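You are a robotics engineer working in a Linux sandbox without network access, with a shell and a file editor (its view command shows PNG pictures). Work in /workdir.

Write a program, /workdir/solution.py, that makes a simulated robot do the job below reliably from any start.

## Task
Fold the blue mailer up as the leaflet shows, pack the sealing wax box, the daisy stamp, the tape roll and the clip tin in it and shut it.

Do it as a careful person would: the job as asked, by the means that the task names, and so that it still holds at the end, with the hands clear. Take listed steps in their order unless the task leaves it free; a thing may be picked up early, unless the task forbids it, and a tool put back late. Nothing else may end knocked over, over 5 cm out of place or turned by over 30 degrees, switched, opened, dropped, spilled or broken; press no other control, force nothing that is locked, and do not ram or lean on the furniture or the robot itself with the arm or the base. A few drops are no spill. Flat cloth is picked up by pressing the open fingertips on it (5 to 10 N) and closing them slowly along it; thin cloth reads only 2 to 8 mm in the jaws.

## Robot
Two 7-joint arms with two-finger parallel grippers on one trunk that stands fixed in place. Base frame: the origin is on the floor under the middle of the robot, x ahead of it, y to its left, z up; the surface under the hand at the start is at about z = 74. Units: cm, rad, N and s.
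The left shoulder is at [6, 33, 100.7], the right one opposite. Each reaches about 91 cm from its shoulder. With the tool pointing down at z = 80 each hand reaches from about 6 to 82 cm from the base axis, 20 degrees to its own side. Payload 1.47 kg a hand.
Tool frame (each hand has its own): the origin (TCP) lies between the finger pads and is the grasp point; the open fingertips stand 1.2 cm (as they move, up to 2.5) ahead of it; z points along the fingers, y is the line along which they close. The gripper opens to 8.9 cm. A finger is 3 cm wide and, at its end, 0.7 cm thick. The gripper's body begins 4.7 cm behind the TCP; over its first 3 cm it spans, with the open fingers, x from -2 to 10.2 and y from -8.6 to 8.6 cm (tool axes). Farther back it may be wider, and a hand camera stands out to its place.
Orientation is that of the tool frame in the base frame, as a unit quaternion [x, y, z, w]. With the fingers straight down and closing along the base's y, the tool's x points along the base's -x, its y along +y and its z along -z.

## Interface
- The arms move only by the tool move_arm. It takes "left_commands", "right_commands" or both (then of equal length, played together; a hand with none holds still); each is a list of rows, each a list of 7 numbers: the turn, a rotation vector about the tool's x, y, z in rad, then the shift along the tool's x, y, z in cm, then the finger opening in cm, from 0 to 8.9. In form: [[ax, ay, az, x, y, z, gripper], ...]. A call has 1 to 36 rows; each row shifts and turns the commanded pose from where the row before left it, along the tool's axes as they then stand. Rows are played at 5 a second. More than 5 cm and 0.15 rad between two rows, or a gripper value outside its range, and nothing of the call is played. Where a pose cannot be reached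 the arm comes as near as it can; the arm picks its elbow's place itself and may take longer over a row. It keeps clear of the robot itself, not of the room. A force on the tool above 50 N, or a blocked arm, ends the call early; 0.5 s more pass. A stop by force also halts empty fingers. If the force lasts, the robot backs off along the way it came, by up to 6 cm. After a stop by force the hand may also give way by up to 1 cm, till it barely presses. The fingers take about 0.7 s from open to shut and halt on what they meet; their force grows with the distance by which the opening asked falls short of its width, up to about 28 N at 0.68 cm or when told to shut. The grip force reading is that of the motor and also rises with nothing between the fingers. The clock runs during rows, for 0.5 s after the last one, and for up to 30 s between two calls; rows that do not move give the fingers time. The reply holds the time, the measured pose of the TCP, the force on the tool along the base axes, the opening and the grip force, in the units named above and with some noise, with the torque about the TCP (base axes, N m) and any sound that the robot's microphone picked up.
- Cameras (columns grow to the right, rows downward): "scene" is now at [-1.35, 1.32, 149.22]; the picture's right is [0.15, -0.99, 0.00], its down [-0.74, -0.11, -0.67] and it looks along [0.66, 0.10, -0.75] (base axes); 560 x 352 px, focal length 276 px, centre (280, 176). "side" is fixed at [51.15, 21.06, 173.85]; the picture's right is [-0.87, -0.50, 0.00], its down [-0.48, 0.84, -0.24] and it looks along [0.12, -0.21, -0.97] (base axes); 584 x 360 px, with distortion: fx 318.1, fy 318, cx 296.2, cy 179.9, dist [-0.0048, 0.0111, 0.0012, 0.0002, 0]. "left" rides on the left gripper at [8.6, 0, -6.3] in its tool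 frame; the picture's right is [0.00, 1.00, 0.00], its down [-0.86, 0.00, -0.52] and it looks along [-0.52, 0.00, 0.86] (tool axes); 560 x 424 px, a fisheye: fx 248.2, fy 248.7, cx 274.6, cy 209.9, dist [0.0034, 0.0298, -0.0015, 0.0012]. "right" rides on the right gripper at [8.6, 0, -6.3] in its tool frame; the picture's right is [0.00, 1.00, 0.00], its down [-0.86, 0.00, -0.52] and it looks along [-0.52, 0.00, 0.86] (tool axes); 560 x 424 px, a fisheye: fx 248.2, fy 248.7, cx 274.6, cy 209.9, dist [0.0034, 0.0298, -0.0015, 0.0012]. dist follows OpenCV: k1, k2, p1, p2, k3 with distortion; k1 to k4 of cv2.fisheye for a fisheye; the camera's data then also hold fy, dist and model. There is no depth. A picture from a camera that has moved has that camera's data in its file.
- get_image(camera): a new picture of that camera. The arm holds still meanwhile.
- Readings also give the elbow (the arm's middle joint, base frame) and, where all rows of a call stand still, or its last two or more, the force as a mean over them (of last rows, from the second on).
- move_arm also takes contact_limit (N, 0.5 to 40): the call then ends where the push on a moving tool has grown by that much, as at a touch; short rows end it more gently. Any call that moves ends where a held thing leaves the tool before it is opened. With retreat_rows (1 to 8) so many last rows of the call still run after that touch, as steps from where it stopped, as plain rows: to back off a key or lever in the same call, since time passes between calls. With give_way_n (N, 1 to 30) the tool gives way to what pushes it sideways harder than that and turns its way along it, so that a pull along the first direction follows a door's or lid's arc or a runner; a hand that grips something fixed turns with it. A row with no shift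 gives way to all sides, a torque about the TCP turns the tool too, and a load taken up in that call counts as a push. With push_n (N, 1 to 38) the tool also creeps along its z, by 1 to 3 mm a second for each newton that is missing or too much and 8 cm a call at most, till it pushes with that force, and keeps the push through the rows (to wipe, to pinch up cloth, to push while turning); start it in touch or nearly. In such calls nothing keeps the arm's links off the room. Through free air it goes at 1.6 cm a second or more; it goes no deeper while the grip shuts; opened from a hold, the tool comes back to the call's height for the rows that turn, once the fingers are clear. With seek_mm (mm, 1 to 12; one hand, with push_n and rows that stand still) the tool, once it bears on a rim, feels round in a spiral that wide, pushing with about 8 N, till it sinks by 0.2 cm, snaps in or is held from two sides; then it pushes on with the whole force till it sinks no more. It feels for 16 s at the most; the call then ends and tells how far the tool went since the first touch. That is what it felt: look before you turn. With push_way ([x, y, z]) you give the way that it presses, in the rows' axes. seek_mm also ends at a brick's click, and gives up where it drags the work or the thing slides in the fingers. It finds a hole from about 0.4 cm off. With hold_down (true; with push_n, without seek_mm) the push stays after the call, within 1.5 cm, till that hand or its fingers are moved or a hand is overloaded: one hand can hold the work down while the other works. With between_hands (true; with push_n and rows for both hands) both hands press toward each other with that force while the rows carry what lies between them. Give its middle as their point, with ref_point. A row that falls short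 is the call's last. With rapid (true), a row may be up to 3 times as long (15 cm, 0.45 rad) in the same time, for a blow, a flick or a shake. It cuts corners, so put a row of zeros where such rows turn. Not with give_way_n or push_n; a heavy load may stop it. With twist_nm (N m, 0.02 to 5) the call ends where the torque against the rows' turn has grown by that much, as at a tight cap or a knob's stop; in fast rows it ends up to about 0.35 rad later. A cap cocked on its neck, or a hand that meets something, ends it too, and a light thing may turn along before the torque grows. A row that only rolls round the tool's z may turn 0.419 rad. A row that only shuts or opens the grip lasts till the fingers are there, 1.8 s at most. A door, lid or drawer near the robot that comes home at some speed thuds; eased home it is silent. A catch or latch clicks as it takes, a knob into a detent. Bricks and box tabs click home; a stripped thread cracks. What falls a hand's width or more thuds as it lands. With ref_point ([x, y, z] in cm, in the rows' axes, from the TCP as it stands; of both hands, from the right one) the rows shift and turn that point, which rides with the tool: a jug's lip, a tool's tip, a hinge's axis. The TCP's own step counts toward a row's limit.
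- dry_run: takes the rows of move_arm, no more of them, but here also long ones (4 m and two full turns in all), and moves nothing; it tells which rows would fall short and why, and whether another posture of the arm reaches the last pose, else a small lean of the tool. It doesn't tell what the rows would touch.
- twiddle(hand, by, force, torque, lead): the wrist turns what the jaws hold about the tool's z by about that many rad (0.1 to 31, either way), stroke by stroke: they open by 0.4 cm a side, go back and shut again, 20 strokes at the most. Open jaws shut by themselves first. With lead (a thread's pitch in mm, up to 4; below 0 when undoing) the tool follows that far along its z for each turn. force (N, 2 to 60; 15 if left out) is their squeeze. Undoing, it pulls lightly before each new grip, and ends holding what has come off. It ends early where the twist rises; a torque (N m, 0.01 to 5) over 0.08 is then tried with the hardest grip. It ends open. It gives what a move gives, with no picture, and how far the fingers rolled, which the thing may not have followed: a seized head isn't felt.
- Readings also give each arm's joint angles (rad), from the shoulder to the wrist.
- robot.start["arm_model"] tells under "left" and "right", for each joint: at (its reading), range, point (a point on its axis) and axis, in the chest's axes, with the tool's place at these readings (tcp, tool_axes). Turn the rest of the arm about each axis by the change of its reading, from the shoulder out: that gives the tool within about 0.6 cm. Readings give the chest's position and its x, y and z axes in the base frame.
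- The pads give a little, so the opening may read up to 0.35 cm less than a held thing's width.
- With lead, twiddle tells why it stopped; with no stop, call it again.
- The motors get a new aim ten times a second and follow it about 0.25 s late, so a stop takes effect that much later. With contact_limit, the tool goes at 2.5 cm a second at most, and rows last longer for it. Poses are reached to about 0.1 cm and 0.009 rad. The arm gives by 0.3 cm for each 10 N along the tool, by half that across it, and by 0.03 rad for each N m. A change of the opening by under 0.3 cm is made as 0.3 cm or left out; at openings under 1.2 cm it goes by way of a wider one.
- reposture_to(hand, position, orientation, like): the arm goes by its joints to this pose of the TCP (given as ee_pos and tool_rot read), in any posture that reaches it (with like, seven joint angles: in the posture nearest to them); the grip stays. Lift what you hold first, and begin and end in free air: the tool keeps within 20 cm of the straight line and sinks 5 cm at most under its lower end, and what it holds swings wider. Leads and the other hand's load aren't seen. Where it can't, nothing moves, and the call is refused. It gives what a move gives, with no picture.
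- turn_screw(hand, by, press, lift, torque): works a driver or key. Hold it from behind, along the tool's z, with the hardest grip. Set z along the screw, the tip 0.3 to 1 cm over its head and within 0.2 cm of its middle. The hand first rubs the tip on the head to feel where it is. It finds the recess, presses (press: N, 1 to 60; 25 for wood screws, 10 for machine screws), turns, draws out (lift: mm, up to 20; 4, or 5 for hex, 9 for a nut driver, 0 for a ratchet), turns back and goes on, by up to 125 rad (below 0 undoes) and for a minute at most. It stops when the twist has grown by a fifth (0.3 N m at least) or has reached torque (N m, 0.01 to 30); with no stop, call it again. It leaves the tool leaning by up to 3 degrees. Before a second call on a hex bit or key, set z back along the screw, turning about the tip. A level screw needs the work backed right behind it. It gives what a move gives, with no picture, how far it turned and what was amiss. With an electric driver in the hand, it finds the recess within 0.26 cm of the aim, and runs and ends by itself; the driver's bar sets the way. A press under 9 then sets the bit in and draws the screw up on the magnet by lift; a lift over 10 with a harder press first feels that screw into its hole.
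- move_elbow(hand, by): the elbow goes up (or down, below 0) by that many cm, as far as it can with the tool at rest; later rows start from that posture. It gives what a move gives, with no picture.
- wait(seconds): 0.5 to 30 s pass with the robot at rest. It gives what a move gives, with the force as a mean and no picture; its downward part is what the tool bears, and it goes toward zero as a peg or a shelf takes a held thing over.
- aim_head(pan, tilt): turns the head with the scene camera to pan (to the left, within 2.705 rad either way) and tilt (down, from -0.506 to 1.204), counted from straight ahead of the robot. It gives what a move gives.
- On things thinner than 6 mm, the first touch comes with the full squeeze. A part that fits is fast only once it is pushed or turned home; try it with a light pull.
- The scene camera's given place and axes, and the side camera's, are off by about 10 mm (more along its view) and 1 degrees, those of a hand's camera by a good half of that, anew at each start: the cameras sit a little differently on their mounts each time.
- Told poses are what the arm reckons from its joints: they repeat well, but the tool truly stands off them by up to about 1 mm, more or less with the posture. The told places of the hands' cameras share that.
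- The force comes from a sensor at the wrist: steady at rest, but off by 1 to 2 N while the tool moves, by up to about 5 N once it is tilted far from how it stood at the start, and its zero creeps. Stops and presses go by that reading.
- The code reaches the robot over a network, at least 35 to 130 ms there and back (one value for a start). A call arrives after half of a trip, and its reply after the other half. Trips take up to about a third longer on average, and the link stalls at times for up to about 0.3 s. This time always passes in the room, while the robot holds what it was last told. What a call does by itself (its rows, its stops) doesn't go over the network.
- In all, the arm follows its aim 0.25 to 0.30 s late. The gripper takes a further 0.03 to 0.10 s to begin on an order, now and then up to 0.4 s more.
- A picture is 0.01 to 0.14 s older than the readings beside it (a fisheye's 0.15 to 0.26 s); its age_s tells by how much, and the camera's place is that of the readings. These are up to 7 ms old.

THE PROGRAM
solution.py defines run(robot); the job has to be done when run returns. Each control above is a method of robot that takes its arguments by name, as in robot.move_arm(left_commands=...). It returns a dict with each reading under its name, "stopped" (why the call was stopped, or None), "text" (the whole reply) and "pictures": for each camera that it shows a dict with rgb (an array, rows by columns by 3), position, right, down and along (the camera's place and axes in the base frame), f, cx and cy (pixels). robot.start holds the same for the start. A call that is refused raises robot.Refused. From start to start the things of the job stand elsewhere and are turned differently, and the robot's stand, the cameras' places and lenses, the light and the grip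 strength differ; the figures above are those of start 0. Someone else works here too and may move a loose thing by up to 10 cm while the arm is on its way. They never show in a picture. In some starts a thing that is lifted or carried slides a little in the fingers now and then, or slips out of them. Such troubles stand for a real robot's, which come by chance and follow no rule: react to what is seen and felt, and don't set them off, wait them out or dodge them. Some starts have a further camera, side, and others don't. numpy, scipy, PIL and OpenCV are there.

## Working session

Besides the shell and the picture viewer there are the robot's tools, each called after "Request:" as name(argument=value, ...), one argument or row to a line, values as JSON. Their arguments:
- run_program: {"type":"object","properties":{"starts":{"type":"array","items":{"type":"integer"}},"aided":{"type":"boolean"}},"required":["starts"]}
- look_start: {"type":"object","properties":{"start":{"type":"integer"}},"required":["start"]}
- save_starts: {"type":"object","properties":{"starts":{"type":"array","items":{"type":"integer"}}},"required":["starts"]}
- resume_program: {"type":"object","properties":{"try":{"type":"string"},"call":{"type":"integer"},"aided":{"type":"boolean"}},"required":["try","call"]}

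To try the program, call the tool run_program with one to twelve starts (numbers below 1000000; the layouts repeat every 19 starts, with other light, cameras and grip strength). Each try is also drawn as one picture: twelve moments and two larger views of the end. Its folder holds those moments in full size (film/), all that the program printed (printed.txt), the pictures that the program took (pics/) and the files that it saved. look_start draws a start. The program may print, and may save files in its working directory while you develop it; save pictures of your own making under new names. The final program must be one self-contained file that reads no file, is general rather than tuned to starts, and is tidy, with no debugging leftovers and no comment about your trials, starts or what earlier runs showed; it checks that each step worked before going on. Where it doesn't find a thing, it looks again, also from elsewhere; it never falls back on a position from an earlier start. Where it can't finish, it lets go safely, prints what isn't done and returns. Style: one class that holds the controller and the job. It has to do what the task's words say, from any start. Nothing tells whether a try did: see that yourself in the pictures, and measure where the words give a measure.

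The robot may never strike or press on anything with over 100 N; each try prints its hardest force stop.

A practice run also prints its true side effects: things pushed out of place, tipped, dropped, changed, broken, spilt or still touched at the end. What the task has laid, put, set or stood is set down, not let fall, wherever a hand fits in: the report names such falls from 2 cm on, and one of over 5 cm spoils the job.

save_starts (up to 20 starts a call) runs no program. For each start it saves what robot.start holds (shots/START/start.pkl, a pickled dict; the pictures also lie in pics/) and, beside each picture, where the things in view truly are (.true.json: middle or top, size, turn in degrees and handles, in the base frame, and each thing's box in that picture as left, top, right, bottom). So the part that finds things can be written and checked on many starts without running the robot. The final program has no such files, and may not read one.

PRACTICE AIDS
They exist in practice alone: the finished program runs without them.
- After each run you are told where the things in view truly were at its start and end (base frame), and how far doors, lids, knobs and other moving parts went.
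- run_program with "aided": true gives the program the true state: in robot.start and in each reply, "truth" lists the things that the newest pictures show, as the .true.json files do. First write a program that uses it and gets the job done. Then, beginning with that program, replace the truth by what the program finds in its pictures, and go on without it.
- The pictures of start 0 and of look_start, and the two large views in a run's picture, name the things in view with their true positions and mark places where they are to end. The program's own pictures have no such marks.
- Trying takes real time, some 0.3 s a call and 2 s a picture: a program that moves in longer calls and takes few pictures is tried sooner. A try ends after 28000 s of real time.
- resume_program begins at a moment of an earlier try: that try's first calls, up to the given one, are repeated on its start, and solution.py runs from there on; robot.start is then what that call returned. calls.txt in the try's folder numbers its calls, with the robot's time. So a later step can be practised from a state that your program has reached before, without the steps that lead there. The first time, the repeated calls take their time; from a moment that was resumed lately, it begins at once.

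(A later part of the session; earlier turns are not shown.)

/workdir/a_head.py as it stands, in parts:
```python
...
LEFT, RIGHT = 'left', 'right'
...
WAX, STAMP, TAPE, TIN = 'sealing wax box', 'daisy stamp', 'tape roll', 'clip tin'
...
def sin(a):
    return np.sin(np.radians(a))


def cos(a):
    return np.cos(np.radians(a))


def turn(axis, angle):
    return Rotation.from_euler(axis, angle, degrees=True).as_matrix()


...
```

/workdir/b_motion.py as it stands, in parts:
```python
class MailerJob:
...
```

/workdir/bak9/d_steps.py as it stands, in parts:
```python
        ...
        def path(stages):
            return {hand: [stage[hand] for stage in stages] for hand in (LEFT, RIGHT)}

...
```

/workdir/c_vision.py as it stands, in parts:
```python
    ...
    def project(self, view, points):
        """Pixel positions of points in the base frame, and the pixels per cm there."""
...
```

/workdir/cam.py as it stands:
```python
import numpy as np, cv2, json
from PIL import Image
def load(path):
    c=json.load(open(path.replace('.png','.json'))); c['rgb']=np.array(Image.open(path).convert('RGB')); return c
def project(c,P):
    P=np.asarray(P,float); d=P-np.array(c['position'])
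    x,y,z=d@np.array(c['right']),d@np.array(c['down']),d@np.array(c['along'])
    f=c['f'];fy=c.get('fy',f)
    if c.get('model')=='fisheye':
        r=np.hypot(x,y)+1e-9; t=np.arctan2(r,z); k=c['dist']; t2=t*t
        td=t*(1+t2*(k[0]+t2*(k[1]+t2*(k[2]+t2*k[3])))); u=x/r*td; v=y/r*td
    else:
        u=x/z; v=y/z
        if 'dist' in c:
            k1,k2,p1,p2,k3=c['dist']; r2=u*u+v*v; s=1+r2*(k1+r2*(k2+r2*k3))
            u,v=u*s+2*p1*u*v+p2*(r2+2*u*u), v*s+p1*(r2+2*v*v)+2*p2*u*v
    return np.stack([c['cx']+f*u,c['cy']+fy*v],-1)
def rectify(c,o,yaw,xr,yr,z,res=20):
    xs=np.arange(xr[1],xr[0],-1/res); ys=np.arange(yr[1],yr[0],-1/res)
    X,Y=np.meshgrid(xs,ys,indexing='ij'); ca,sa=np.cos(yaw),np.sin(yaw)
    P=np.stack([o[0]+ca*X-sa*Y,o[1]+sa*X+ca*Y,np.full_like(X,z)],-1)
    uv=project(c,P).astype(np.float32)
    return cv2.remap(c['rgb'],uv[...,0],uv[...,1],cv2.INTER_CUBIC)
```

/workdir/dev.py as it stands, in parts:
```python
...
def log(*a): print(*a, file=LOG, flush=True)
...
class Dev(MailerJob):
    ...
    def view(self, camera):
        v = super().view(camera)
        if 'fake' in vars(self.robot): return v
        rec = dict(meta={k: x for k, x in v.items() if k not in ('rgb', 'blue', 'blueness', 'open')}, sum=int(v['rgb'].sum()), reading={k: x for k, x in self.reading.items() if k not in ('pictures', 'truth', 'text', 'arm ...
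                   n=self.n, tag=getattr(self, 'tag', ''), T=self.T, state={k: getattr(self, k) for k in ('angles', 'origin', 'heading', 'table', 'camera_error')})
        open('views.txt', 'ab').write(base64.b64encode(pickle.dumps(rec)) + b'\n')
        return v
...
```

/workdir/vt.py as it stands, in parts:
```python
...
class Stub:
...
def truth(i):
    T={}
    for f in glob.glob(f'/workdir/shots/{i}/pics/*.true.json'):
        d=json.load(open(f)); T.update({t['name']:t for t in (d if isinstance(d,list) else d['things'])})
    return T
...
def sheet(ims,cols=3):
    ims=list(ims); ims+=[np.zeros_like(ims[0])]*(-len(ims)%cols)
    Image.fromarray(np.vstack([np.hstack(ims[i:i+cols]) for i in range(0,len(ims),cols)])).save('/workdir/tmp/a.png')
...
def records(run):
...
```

```bash
cd /workdir && for r in 2 3; do sed -n '/== pack_gifts/,/== fold_lid_wings/p' runs/054_start$r/log.txt | grep -v "ready r\|stopped in row" | cut -c1-190; done
```

```text
== pack_gifts after call 195
#198 spot seali (22, 26) err [-0.0 0.1 0.1] -0 from middle [-7.2 -2.3 0.0] [0.96 0.96 0.96 0.96] ([58.8, -16.0, 75.4], 164.0, 0)
#200 take: R[4.5 -30.9 6.5] F[0.2 -0.2 0.5] g5.55 | [-0.1 -0.0 0.0] y0 t0 
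#202 spot seali (4, 4) err [0.2 0.1 0.1] -0 from middle [0.2 -0.1 0.0] [0.95 0.95 0.5  0.95] ([58.8, -16.0, 75.4], 164.0, 0)
#203 take: R[4.6 -31.0 1.5] F[0.4 -0.2 0.5] g5.55 | [-0.1 -0.0 0.0] y0 t0 
#204 take: R[4.7 -31.0 1.2] F[0.1 -0.1 0.5] g3.12 | [-0.1 -0.0 0.0] y0 t0 
#205 pack: R[0.5 -4.5 8.4] F[0.0 -0.7 -0.3] g3.12 | [-0.1 -0.0 0.0] y0 t0  <seali tool[-0.1 0.0 2.3] t0>
#207 spot seali (4, 2) err [1.2 -0.5 0.2] -15 from middle [1.4 -0.5 0.0] [0.75 0.75 0.75 0.75] ([54.9, 10.6, 82.6], 180.0, 0)
#208 set_down: R[-0.8 -4.5 3.1] F[0.3 -0.2 0.2] g3.12 | [-0.1 -0.0 0.0] y0 t0  <seali tool[-0.1 0.1 2.3] t0>
#209 set_down: R[-0.9 -4.5 1.0] F[0.2 -0.1 0.9] g3.12 | [-0.1 -0.0 0.0] y0 t0  <seali tool[-0.1 0.0 2.3] t0>
#210 set_down: R[-1.0 -4.5 8.7] F[0.1 0.0 0.5] g3.72 | [-0.1 -0.2 0.0] y0 t0 
#212 spot seali (8, 10) err [0.6 0.0 0.0] 0 from middle [-0.3 -4.7 0.0] [0.71 0.71 0.71 0.71] ([53.4, 10.4, 75.2], 180.0, 0)
#213 pack: R[-5.4 -22.0 17.1] F[0.2 -0.4 0.2] g3.72 | [-0.1 -0.2 0.0] y0 t0 
#216 locate [54.3 14.9 0.5] err [-0.0 -0.0 0.5] [0.97]  t=428
#219 spot daisy (22, 26) err [-0.1 -0.0 0.1] -0 from middle [4.7 3.2 0.0] [0.89 0.04 0.03 0.22] ([70.8, -10.4, 75.5], 71.0, 0)
#221 take: R[16.1 -25.5 6.8] F[0.2 -0.3 0.6] g5.45 | [0.0 0.0 0.0] y-0 t0 
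#223 spot daisy (4, 4) err [-0.3 -0.2 0.1] -0 from middle [-0.1 -0.1 0.0] [0.79 0.   0.12] ([70.8, -10.4, 75.5], 71.0, 0)
#224 take: R[16.1 -25.5 1.7] F[0.4 -0.1 0.5] g5.45 | [0.0 0.0 0.0] y-0 t0 
#225 take: R[16.1 -25.4 1.4] F[0.3 -0.0 0.7] g3.0 | [0.0 0.0 0.0] y-0 t0 
#226 pack: R[0.4 -29.0 5.2] F[0.4 -0.1 0.1] g3.0 | [0.0 0.0 0.0] y-0 t0  <daisy tool[-0.1 -0.0 2.5] t9>
#227 pack: R[-2.0 -0.5 8.9] F[0.6 -0.2 0.1] g3.0 | [0.0 0.0 0.0] y-0 t0  <daisy tool[-0.2 0.0 2.5] t0>
#229 spot daisy (4, 2) err [-0.2 0.1 -0.1] 10 from middle [-0.1 0.1 0.0] [0.85] ([52.5, 14.5, 82.9], 0.0, 0)
#230 set_down: R[-2.0 -0.4 3.5] F[0.3 -0.4 0.4] g3.0 | [0.0 0.0 0.0] y-0 t0  <daisy tool[-0.2 0.0 2.4] t0>
#231 set_down: R[-2.0 -0.3 1.4] F[0.1 -0.7 0.9] g3.0 | [0.0 0.0 0.0] y-0 t0  <daisy tool[-0.2 -0.0 2.5] t0>
#232 set_down: R[-1.9 -0.4 8.8] F[0.1 -0.2 0.0] g3.48 | [0.0 0.0 0.0] y1 t0 
#234 spot daisy (8, 10) err [-0.1 0.0 0.0] -2 from middle [-1.9 -0.4 0.0] [0.89] ([52.5, 14.5, 75.3], 0.0, 0)
#235 pack: R[-4.0 -22.0 17.3] F[0.2 -0.5 0.4] g3.48 | [0.0 0.0 0.0] y1 t0 
#238 locate [54.3 14.9 0.5] err [-0.0 -0.0 -0.5] [0.97]  t=471
#241 spot tape  (22, 26) err [0.0 -0.0 0.1] -76 from middle [3.1 -4.6 0.0] [0.95 0.49 0.49 0.95] ([69.1, -18.2, 75.4], 78.0, 0)
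#243 take: R[14.5 -33.2 6.7] F[0.4 -0.1 0.5] g6.48 | [0.0 0.0 0.0] y1 t0 
#245 spot tape  (4, 4) err [-0.0 0.1 0.1] -78 from middle [-0.0 0.1 0.0] [0.97 0.97 0.97 0.97] ([69.1, -18.2, 75.4], 78.0, 0)
#246 take: R[14.7 -33.3 1.7] F[0.3 -0.1 0.5] g6.48 | [0.0 0.0 0.0] y1 t0 
#247 take: R[14.7 -33.3 1.3] F[1.4 -0.6 2.8] g4.08 | [0.0 0.0 0.0] y1 t0 
#248 pack: R[-1.4 4.2 8.4] F[0.4 -0.3 0.3] g4.08 | [0.0 0.0 0.0] y1 t0  <tape  tool[0.1 0.0 2.3] t0>
#250 spot tape  (4, 2) NONE [0.44 0.39 0.48 0.41] ([52.7, 19.1, 82.5], 78.0, 0)
#251 set_down: R[-1.4 4.2 3.0] F[0.3 -0.6 0.3] g4.08 | [0.0 0.0 0.0] y1 t0  <tape  tool[0.1 -0.0 2.3] t0>
#252 set_down: R[-1.5 4.2 1.6] F[0.2 -0.4 1.0] g4.08 | [0.0 0.0 0.0] y1 t0  <tape  tool[0.2 -0.0 2.3] t0>
#253 set_down: R[-1.6 4.1 8.8] F[0.4 -0.3 0.6] g4.6 | [0.0 0.0 0.0] y1 t0  <tape  [52.6 19.1 75.2] t0>
#255 spot tape  (8, 10) err [0.4 -0.2 0.0] -78 from middle [-1.3 4.1 0.0] [0.68 0.53 0.64 0.53] ([52.6, 19.1, 75.2], 76.0, 0)
#256 pack: R[-3.9 -22.1 17.0] F[-0.0 -0.2 0.2] g4.6 | [0.0 0.0 0.0] y1 t0 
#259 locate [54.3 14.9 0.5] err [0.0 -0.0 -0.5] [0.97]  t=504
#262 spot clip  (22, 26) err [0.0 0.0 0.1] 87 from middle [-6.0 5.6 0.0] [0.98] ([60.0, -8.1, 75.4], 93.0, 0)
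#264 take: R[5.5 -22.7 6.6] F[-0.0 -0.2 0.3] g6.68 | [-0.0 0.0 0.0] y1 t0 
#266 spot clip  (4, 4) err [0.0 0.2 0.1] 87 from middle [0.0 0.1 0.0] [0.99 0.99 0.99 0.99] ([60.0, -8.1, 75.4], 93.0, 0)
#267 take: R[5.5 -22.9 1.6] F[0.1 -0.1 0.7] g6.68 | [-0.0 0.0 0.0] y1 t0 
#268 take: R[5.6 -22.9 1.3] F[-0.0 -0.4 0.1] g4.28 | [-0.0 0.0 0.0] y1 t0 
#269 pack: R[2.7 2.2 8.6] F[-0.0 -0.4 0.4] g4.28 | [-0.0 0.0 0.0] y1 t0  <clip  tool[-0.1 -0.0 2.3] t1>
#271 spot clip  (4, 2) err [0.1 0.2 0.0] 40 from middle [0.2 0.2 0.0] [1. 1. 1.] ([57.0, 17.1, 82.8], 138.0, 1)
#272 set_down: R[2.4 2.2 3.2] F[-0.1 -0.3 0.0] g4.28 | [-0.0 0.0 0.0] y1 t0  <clip  tool[-0.0 0.1 2.3] t1>
#273 set_down: R[2.4 2.3 1.1] F[0.0 0.0 1.0] g4.28 | [-0.0 0.0 0.0] y1 t0  <clip  tool[0.0 0.1 2.3] t1>
#274 set_down: R[2.2 2.2 8.7] F[-0.0 -0.5 -0.3] g4.84 | [-0.0 0.0 0.0] y1 t0 
#276 spot clip  (8, 10) err [-0.0 0.1 0.0] 39 from middle [2.4 2.3 0.0] [1.] ([56.7, 17.1, 75.2], 138.0, 0)
#277 pack: R[-4.1 -22.1 17.1] F[0.1 -0.2 0.5] g4.84 | [-0.0 0.0 0.0] y1 t0 
#280 locate [54.3 14.9 0.6] err [-0.0 -0.0 -0.4] [0.98]  t=538
#285 locate [54.3 14.9 0.1] err [-0.0 -0.0 -0.9] [0.95]  t=544
gifts [('seali', '[-0.8 -4.7 1.1]', -179, 0), ('daisy', '[-1.8 -0.5 1.2]', 0, 0), ('tape ', '[-1.7 4.2 1.1]', 76, 0), ('clip ', '[2.4 2.2 1.1]', 138, 0)]
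== fold_lid_wings after call 286
== pack_gifts after call 204
#207 spot seali (22, 26) err [-0.2 0.2 0.0] 2 from middle [6.7 4.3 0.0] [0.89 0.89 0.89 0.89] ([72.9, -9.1, 75.4], -4.0, 0)
#209 take: R[18.5 -23.8 6.6] F[0.2 -0.1 -0.1] g5.56 | [0.1 -0.1 0.1] y0 t0 
#211 spot seali (4, 4) err [-0.1 0.2 0.0] -0 from middle [0.0 0.0 0.0] [0.95 0.95 0.95 0.95] ([72.9, -9.1, 75.4], -4.0, 0)
#212 take: R[18.6 -23.8 1.6] F[0.3 -0.3 0.2] g5.56 | [0.1 -0.1 0.1] y0 t0 
#213 take: R[18.7 -23.8 1.3] F[-0.1 0.4 0.7] g3.16 | [0.1 -0.1 0.1] y0 t0 
#214 pack: R[0.5 -4.4 8.7] F[0.1 0.0 -0.4] g3.16 | [0.1 -0.1 0.1] y0 t0  <seali tool[-0.1 0.0 2.5] t0>
#216 spot seali (4, 2) err [0.5 0.2 0.1] 2 from middle [0.7 0.3 0.0] [0.69 0.8  0.78 0.8 ] ([54.9, 10.7, 82.7], 0.0, 0)
#217 set_down: R[-0.3 -4.5 3.2] F[0.2 0.0 -0.1] g3.16 | [0.1 -0.1 0.1] y0 t0  <seali tool[-0.1 0.0 2.5] t0>
#218 set_down: R[-0.3 -4.4 1.1] F[0.4 0.1 0.5] g3.12 | [0.1 0.0 0.1] y0 t0  <seali tool[-0.2 -0.0 2.4] t0>
#219 set_down: R[-0.3 -4.6 8.7] F[0.0 -0.1 0.0] g3.72 | [-0.0 -0.1 0.1] y0 t0 
#221 spot seali (8, 10) err [0.4 0.2 0.0] -2 from middle [0.2 -4.3 0.0] [0.77 0.77 0.77 0.77] ([54.2, 10.6, 75.2], 0.0, 0)
#222 pack: R[-4.7 -22.0 17.2] F[0.2 0.5 0.0] g3.77 | [-0.0 -0.1 0.1] y0 t0 
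#225 locate [54.3 15.0 0.2] err [0.0 -0.0 0.2] [0.96]  t=447
#228 spot daisy (22, 26) err [-0.1 0.1 0.0] 1 from middle [-3.7 -3.7 0.0] [ 0.92  0.13  0.05 -0.02] ([62.4, -17.1, 75.5], -97.0, 0)
#230 take: R[7.8 -32.0 6.7] F[0.5 -0.3 0.3] g5.45 | [-0.0 0.0 0.1] y-0 t0 
#232 spot daisy (4, 4) err [0.1 0.2 0.0] -2 from middle [0.2 0.1 0.0] [0.79 0.22 0.18 0.33] ([62.4, -17.1, 75.5], -97.0, 0)
#233 take: R[7.9 -32.0 1.7] F[0.4 -0.2 0.5] g5.45 | [-0.0 0.0 0.1] y-0 t0 
#234 take: R[7.8 -32.1 1.4] F[-0.0 -0.2 0.3] g3.0 | [-0.0 0.0 0.1] y-0 t0 
#235 pack: R[-1.9 -0.5 8.8] F[0.3 0.1 0.3] g3.0 | [-0.0 0.0 0.1] y-0 t0  <daisy tool[0.0 0.1 2.5] t0>
#237 spot daisy (4, 2) err [-0.3 0.2 0.1] -6 from middle [-0.3 -0.1 0.0] [0.92] ([52.4, 14.4, 82.8], 0.0, 0)
#238 set_down: R[-1.7 -0.5 3.3] F[0.1 -0.2 0.4] g3.0 | [-0.0 0.0 0.1] y-0 t0  <daisy tool[-0.0 0.0 2.4] t0>
#239 set_down: R[-1.6 -0.5 1.4] F[-0.1 -0.2 0.9] g3.0 | [-0.0 -0.1 0.1] y-0 t0  <daisy tool[0.0 -0.1 2.4] t0>
#240 set_down: R[-1.5 -0.4 8.9] F[0.3 0.3 0.4] g3.49 | [-0.0 -0.1 0.1] y-0 t0  <seali [54.2 10.2 75.2] t0>
#242 spot daisy (8, 10) err [0.0 0.2 0.0] 0 from middle [-1.6 -0.2 0.0] [0.94] ([52.7, 14.5, 75.3], 0.0, 0)
#243 pack: R[-3.6 -22.0 17.3] F[0.1 0.1 0.1] g3.49 | [-0.0 -0.1 0.1] y-0 t0 
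#246 locate [54.3 14.9 0.2] err [0.0 0.0 0.2] [0.96]  t=482
#249 spot tape  (22, 26) err [0.1 0.2 0.0] -88 from middle [-3.5 4.4 0.0] [0.96 0.53 0.53 0.43] ([62.4, -9.1, 75.4], -90.0, 0)
#251 take: R[8.0 -23.9 6.7] F[0.1 -0.2 0.8] g6.48 | [-0.0 -0.0 0.1] y-0 t0 
#253 spot tape  (4, 4) err [0.1 0.2 0.0] 87 from middle [-0.0 0.0 0.0] [0.97 0.97 0.97 0.97] ([62.4, -9.1, 75.4], -90.0, 0)
#254 take: R[8.1 -23.9 1.6] F[0.2 0.1 0.6] g6.48 | [-0.0 -0.0 0.1] y-0 t0 
#255 take: R[8.1 -23.9 1.3] F[-0.1 0.1 0.8] g4.2 | [-0.0 -0.0 0.1] y-0 t0 
#256 pack: R[-1.5 4.2 8.7] F[0.1 -0.1 0.3] g4.2 | [-0.0 -0.0 0.1] y-0 t0  <tape  tool[0.1 -0.0 2.2] t0>
#258 spot tape  (4, 2) err [2.3 1.1 -0.1] -90 from middle [2.3 1.1 0.0] [0.55 0.4  0.57 0.46] ([52.6, 19.1, 82.8], -90.0, 0)
#259 set_down: R[-2.5 4.2 3.3] F[-0.1 -0.2 0.4] g4.2 | [-0.0 -0.0 0.1] y-0 t0  <tape  tool[0.1 0.0 2.2] t0>
#260 set_down: R[-2.5 4.3 1.6] F[-0.3 0.0 0.8] g4.2 | [-0.0 -0.0 0.1] y-0 t0  <tape  tool[0.1 0.0 2.2] t0>
#261 set_down: R[-2.7 4.0 8.7] F[0.2 -0.4 0.0] g4.61 | [-0.0 -0.0 0.1] y-0 t0  <tape  [51.7 19.2 75.2] t0>
#263 spot tape  (8, 10) err [5.4 -8.8 0.0] 87 from middle [2.7 -4.5 0.0] [0.53 0.59 0.38 0.4 ] ([51.7, 19.2, 75.2], -90.0, 0)
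#264 pack: R[-4.8 -22.2 16.9] F[0.6 0.2 0.3] g4.61 | [-0.0 -0.0 0.1] y-0 t0 
#267 locate [54.3 14.9 0.2] err [0.0 0.0 0.2] [0.97]  t=514
#270 spot clip  (22, 26) err [-0.2 0.2 0.0] 74 from middle [7.2 -3.7 0.0] [0.95] ([73.4, -17.1, 75.4], -75.0, 0)
#272 take: R[18.7 -31.9 6.6] F[0.3 -0.4 0.4] g6.68 | [-0.0 -0.0 0.1] y-0 t0 
#274 spot clip  (4, 4) err [-0.0 0.1 0.0] 75 from middle [0.1 -0.0 0.0] [0.98 0.98 0.98] ([73.4, -17.1, 75.4], -75.0, 0)
#275 take: R[18.7 -32.0 1.6] F[0.1 -0.1 0.3] g6.68 | [-0.0 -0.0 0.1] y-0 t0 
#276 take: R[18.8 -32.0 1.2] F[0.0 0.0 0.5] g4.28 | [-0.0 -0.0 0.1] y-0 t0 
#277 pack: R[2.8 2.2 8.5] F[-0.3 0.2 -0.1] g4.28 | [-0.0 -0.0 0.1] y-0 t0  <clip  tool[-0.2 0.0 2.1] t0>
#279 spot clip  (4, 2) err [0.1 0.1 0.0] 74 from middle [0.4 0.2 0.0] [1. 1. 1.] ([57.2, 17.2, 82.8], -75.0, 0)
#280 set_down: R[2.3 2.2 3.1] F[0.0 0.4 0.2] g4.28 | [-0.0 -0.0 0.1] y-0 t0  <clip  tool[-0.2 0.1 2.1] t0>
#281 set_down: R[2.3 2.3 0.9] F[-0.3 0.0 0.6] g4.28 | [-0.0 -0.0 0.1] y-0 t0  <clip  tool[-0.2 -0.0 2.2] t0>
#282 set_down: R[2.1 2.2 8.7] F[0.3 0.2 0.4] g4.72 | [-0.0 -0.0 0.1] y-0 t0 
#284 spot clip  (8, 10) err [0.1 0.1 0.0] 72 from middle [2.5 2.4 0.0] [1. 1.] ([56.8, 17.2, 75.2], -75.0, 0)
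#285 pack: R[-4.4 -22.1 17.1] F[0.2 -0.0 0.4] g4.76 | [-0.0 -0.0 0.1] y-0 t0 
#288 locate [54.3 14.9 0.3] err [0.0 0.0 0.3] [0.97]  t=549
#293 locate [54.3 15.0 -0.2] err [0.0 0.1 -0.2] [0.95]  t=555
gifts [('seali', '[-0.1 -4.8 1.2]', 4, 0), ('daisy', '[-1.5 -0.7 1.3]', 3, 0), ('tape ', '[-2.6 4.2 1.2]', -90, 0), ('clip ', '[2.5 2.2 1.2]', -75, 0)]
== fold_lid_wings after call 294
```

```bash
cd /workdir; cat tmp/g3.py
```

```text
import sys; sys.path.insert(0,'/workdir')
from vt import *
def show(b,v,T,mid,half,names=GIFTS):
    out=[]
    for n in names:
        if n not in T: continue
        b.note=None; t0=time.time(); r=b.spot_gift(v,n,np.r_[mid,74.4+GIFTS[n][2]],half); t=T[n]
        out.append(f"{n[:4]} "+('NONE' if r is None else f"{r[0][0]-t['centre'][0]:+.1f} {r[0][1]-t['centre'][1]:+.1f}"+(f" {(r[1]-t['yaw']+90)%180-90:+.0f}" if n in(WAX,STAMP) else ''))+(' (%.2f %.2f)'%b.note if b.note else ''))
    return ' | '.join(out)
if __name__=='__main__':
  for i in range(19):
    b=MailerJob(Stub(i)); v=b.view(RIGHT); print(i,show(b,v,truth(i),(66,v['position'][1]),(22,36)))
  for run in ('052_start4','052_start7','052_start14'):
    b,R=replay(run)
    for x in R:
        if x['tag'].startswith(('survey','hover')) and x['meta']['camera']=='right':
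            b.camera_error=x['state']['camera_error']; n=x['tag'].partition(' ')[2]
            print(x['tag'][:6],show(b,x['view'],x['T'],(66,x['view']['position'][1]),(22,26),[n] if n else GIFTS))
```

```bash
cd /workdir && cat > tmp/h1.py <<'E'
import sys; sys.path.insert(0,'/workdir')
from vt import *
ims=[]
for run,ns in (('054_start14',(211,262,267)),('054_start2',(207,250,255)),('054_start3',(216,258,263))):
    R=records(run)
    for n in ns:
        x=[r for r in R if r['n']==n][0]; ims.append(x['meta']['rgb'])
sheet(ims)
E
python3 tmp/h1.py
```

```text
(no output)
```

View /workdir/tmp/a.png

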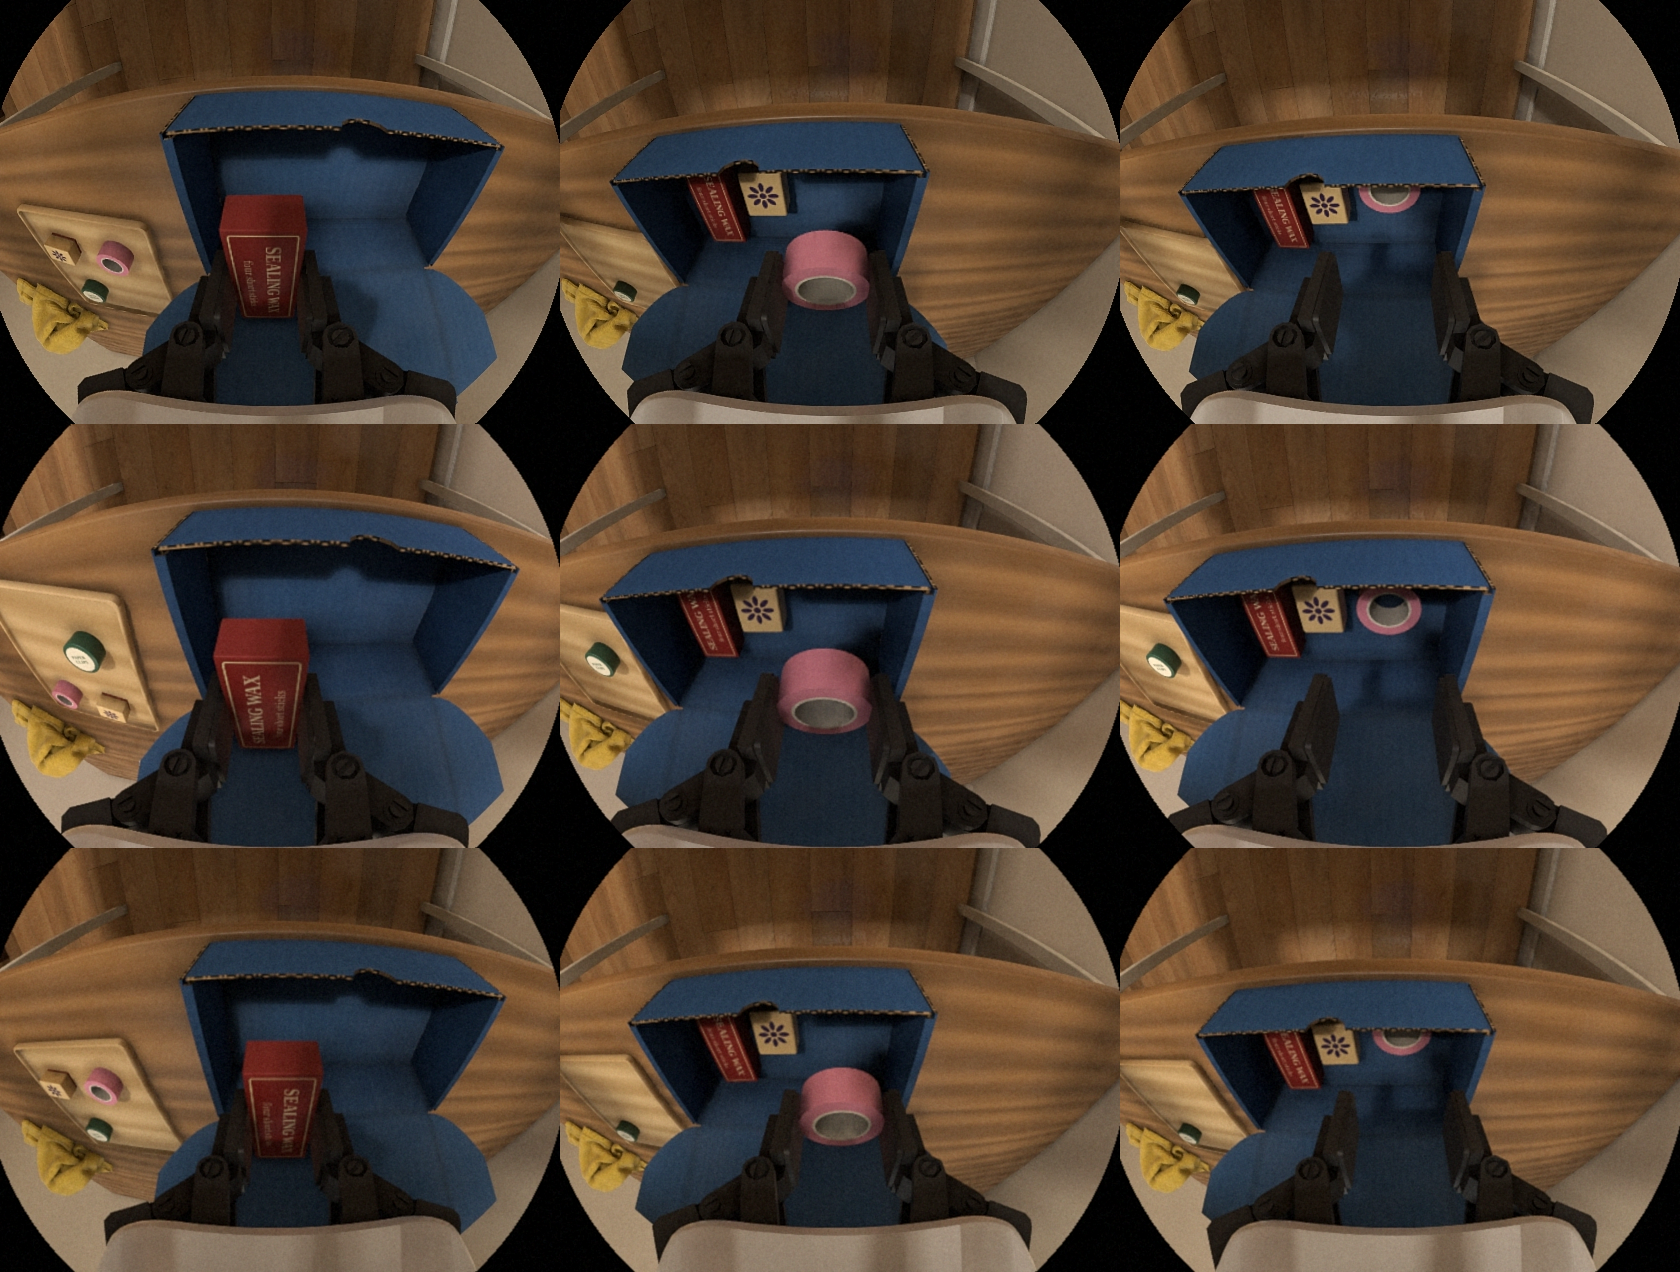

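```bash
cd /workdir && cat > tmp/h2.py <<'E'
import sys; sys.path.insert(0,'/workdir')
from vt import *
ims=[]
for run,ns in (('054_start14',(211,262,267)),('054_start2',(207,250,255)),('054_start3',(216,258,263))):
    R=records(run)
    for n in ns:
        x=[r for r in R if r['n']==n][0]; im=x['meta']['rgb'].copy()
        rgb=cv2.GaussianBlur(im.astype(np.float32),(0,0),.7)+4
        light, red, blue = np.log(rgb.sum(2)), np.log(rgb[..., 0] / rgb[..., 1]), np.log(rgb[..., 2] / rgb[..., 1]); purple=red+.8*blue
        im//=2
        im[(purple > 0.22) & (blue < -0.1)&(light>3.9)]=(255,0,0); im[(purple > 0.15) & (blue > -0.1)&(light>3.9)]=(255,255,0)
        ims.append(im[100:400,80:480])
sheet(ims)
E
python3 tmp/h2.py
cat > tmp/h3.py <<'E'
import sys; sys.path.insert(0,'/workdir')
from vt import *
for i in range(19):
    b=MailerJob(Stub(i)); v=b.view(RIGHT); T=truth(i); out=[]
    for n,pts in ((WAX,[(a,c) for a in np.linspace(-3,3,12) for c in (-.9,.9)]),(TAPE,[(1.7*cos(a),1.7*sin(a)) for a in range(0,360,15)])):
        t=T[n]; P=np.array([[*p,0] for p in pts])@turn('z',t['yaw']).T+(*t['centre'][:2],76.4)
        px=b.project(v,P)[0].astype(np.float32)[None]
        rgb=cv2.remap(cv2.GaussianBlur(v['rgb'].astype(np.float32),(0,0),.7),px,None,cv2.INTER_LINEAR)[0]+4
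        out.append(f"{n[:4]} red {np.percentile(np.log(rgb[:,0]/rgb[:,1]),(20,50,80))} blue {np.percentile(np.log(rgb[:,2]/rgb[:,1]),(20,50,80))} L {np.log(np.median(rgb.sum(1))):.1f}")
    print(i,*out)
E
python3 tmp/h3.py
```

```text
0 seal red [0.52 0.65 0.79] blue [-0.28 -0.23 -0.16] L 5.7 tape red [0.28 0.32 0.37] blue [-0.11 -0.03 -0.  ] L 6.1
1 seal red [0.29 0.53 0.77] blue [-0.29 -0.23 -0.17] L 5.7 tape red [0.16 0.22 0.3 ] blue [-0.24 -0.15 -0.01] L 6.0
2 seal red [0.4  0.48 0.58] blue [-0.31 -0.26 -0.2 ] L 6.0 tape red [0.24 0.29 0.37] blue [-0.23 -0.11 -0.04] L 6.1
3 seal red [0.48 0.56 0.72] blue [-0.29 -0.26 -0.17] L 5.8 tape red [0.22 0.24 0.31] blue [-0.33 -0.24 -0.07] L 6.0
4 seal red [0.44 0.51 0.83] blue [-0.37 -0.34 -0.24] L 5.8 tape red [0.36 0.38 0.41] blue [-0.43 -0.38 -0.18] L 5.7
5 seal red [0.69 0.7  0.76] blue [-0.18 -0.18 -0.17] L 5.8 tape red [0.3  0.36 0.38] blue [-0.    0.03  0.05] L 6.3
6 seal red [0.69 0.74 0.8 ] blue [-0.23 -0.2  -0.19] L 5.9 tape red [0.31 0.39 0.4 ] blue [-0.03 -0.01  0.01] L 6.4
7 seal red [0.15 0.28 0.47] blue [-0.34 -0.27 -0.17] L 6.0 tape red [0.15 0.19 0.28] blue [-0.33 -0.29 -0.05] L 6.1
8 seal red [0.19 0.35 0.55] blue [-0.34 -0.26 -0.19] L 6.0 tape red [0.17 0.21 0.31] blue [-0.34 -0.18 -0.05] L 6.1
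9 seal red [0.61 0.66 0.72] blue [-0.19 -0.18 -0.17] L 5.7 tape red [0.24 0.32 0.42] blue [-0.12 -0.07 -0.01] L 6.1
10 seal red [0.69 0.71 0.73] blue [-0.23 -0.22 -0.21] L 5.8 tape red [0.29 0.39 0.43] blue [-0.03  0.01  0.04] L 6.4
11 seal red [0.25 0.46 0.68] blue [-0.32 -0.26 -0.2 ] L 5.8 tape red [0.2  0.24 0.29] blue [-0.26 -0.16 -0.05] L 6.0
12 seal red [0.47 0.57 0.81] blue [-0.28 -0.24 -0.15] L 5.6 tape red [0.16 0.21 0.24] blue [-0.35 -0.28 -0.08] L 5.9
13 seal red [0.3  0.37 0.62] blue [-0.3  -0.29 -0.2 ] L 6.0 tape red [0.2  0.24 0.26] blue [-0.28 -0.16 -0.08] L 6.2
14 seal red [0.45 0.56 0.68] blue [-0.36 -0.28 -0.2 ] L 5.7 tape red [0.29 0.32 0.36] blue [-0.25 -0.12 -0.07] L 5.8
15 seal red [0.54 0.63 0.65] blue [-0.23 -0.21 -0.19] L 5.6 tape red [0.2  0.34 0.5 ] blue [-0.14 -0.06  0.02] L 6.0
16 seal red [0.29 0.53 0.78] blue [-0.38 -0.29 -0.21] L 5.5 tape red [0.16 0.25 0.46] blue [-0.32 -0.16 -0.01] L 5.8
17 seal red [0.22 0.37 0.59] blue [-0.37 -0.32 -0.23] L 5.9 tape red [0.16 0.24 0.29] blue [-0.36 -0.22 -0.11] L 6.0
18 seal red [0.56 0.61 0.64] blue [-0.24 -0.22 -0.19] L 5.9 tape red [0.2  0.25 0.29] blue [-0.26 -0.15 -0.06] L 6.2
```

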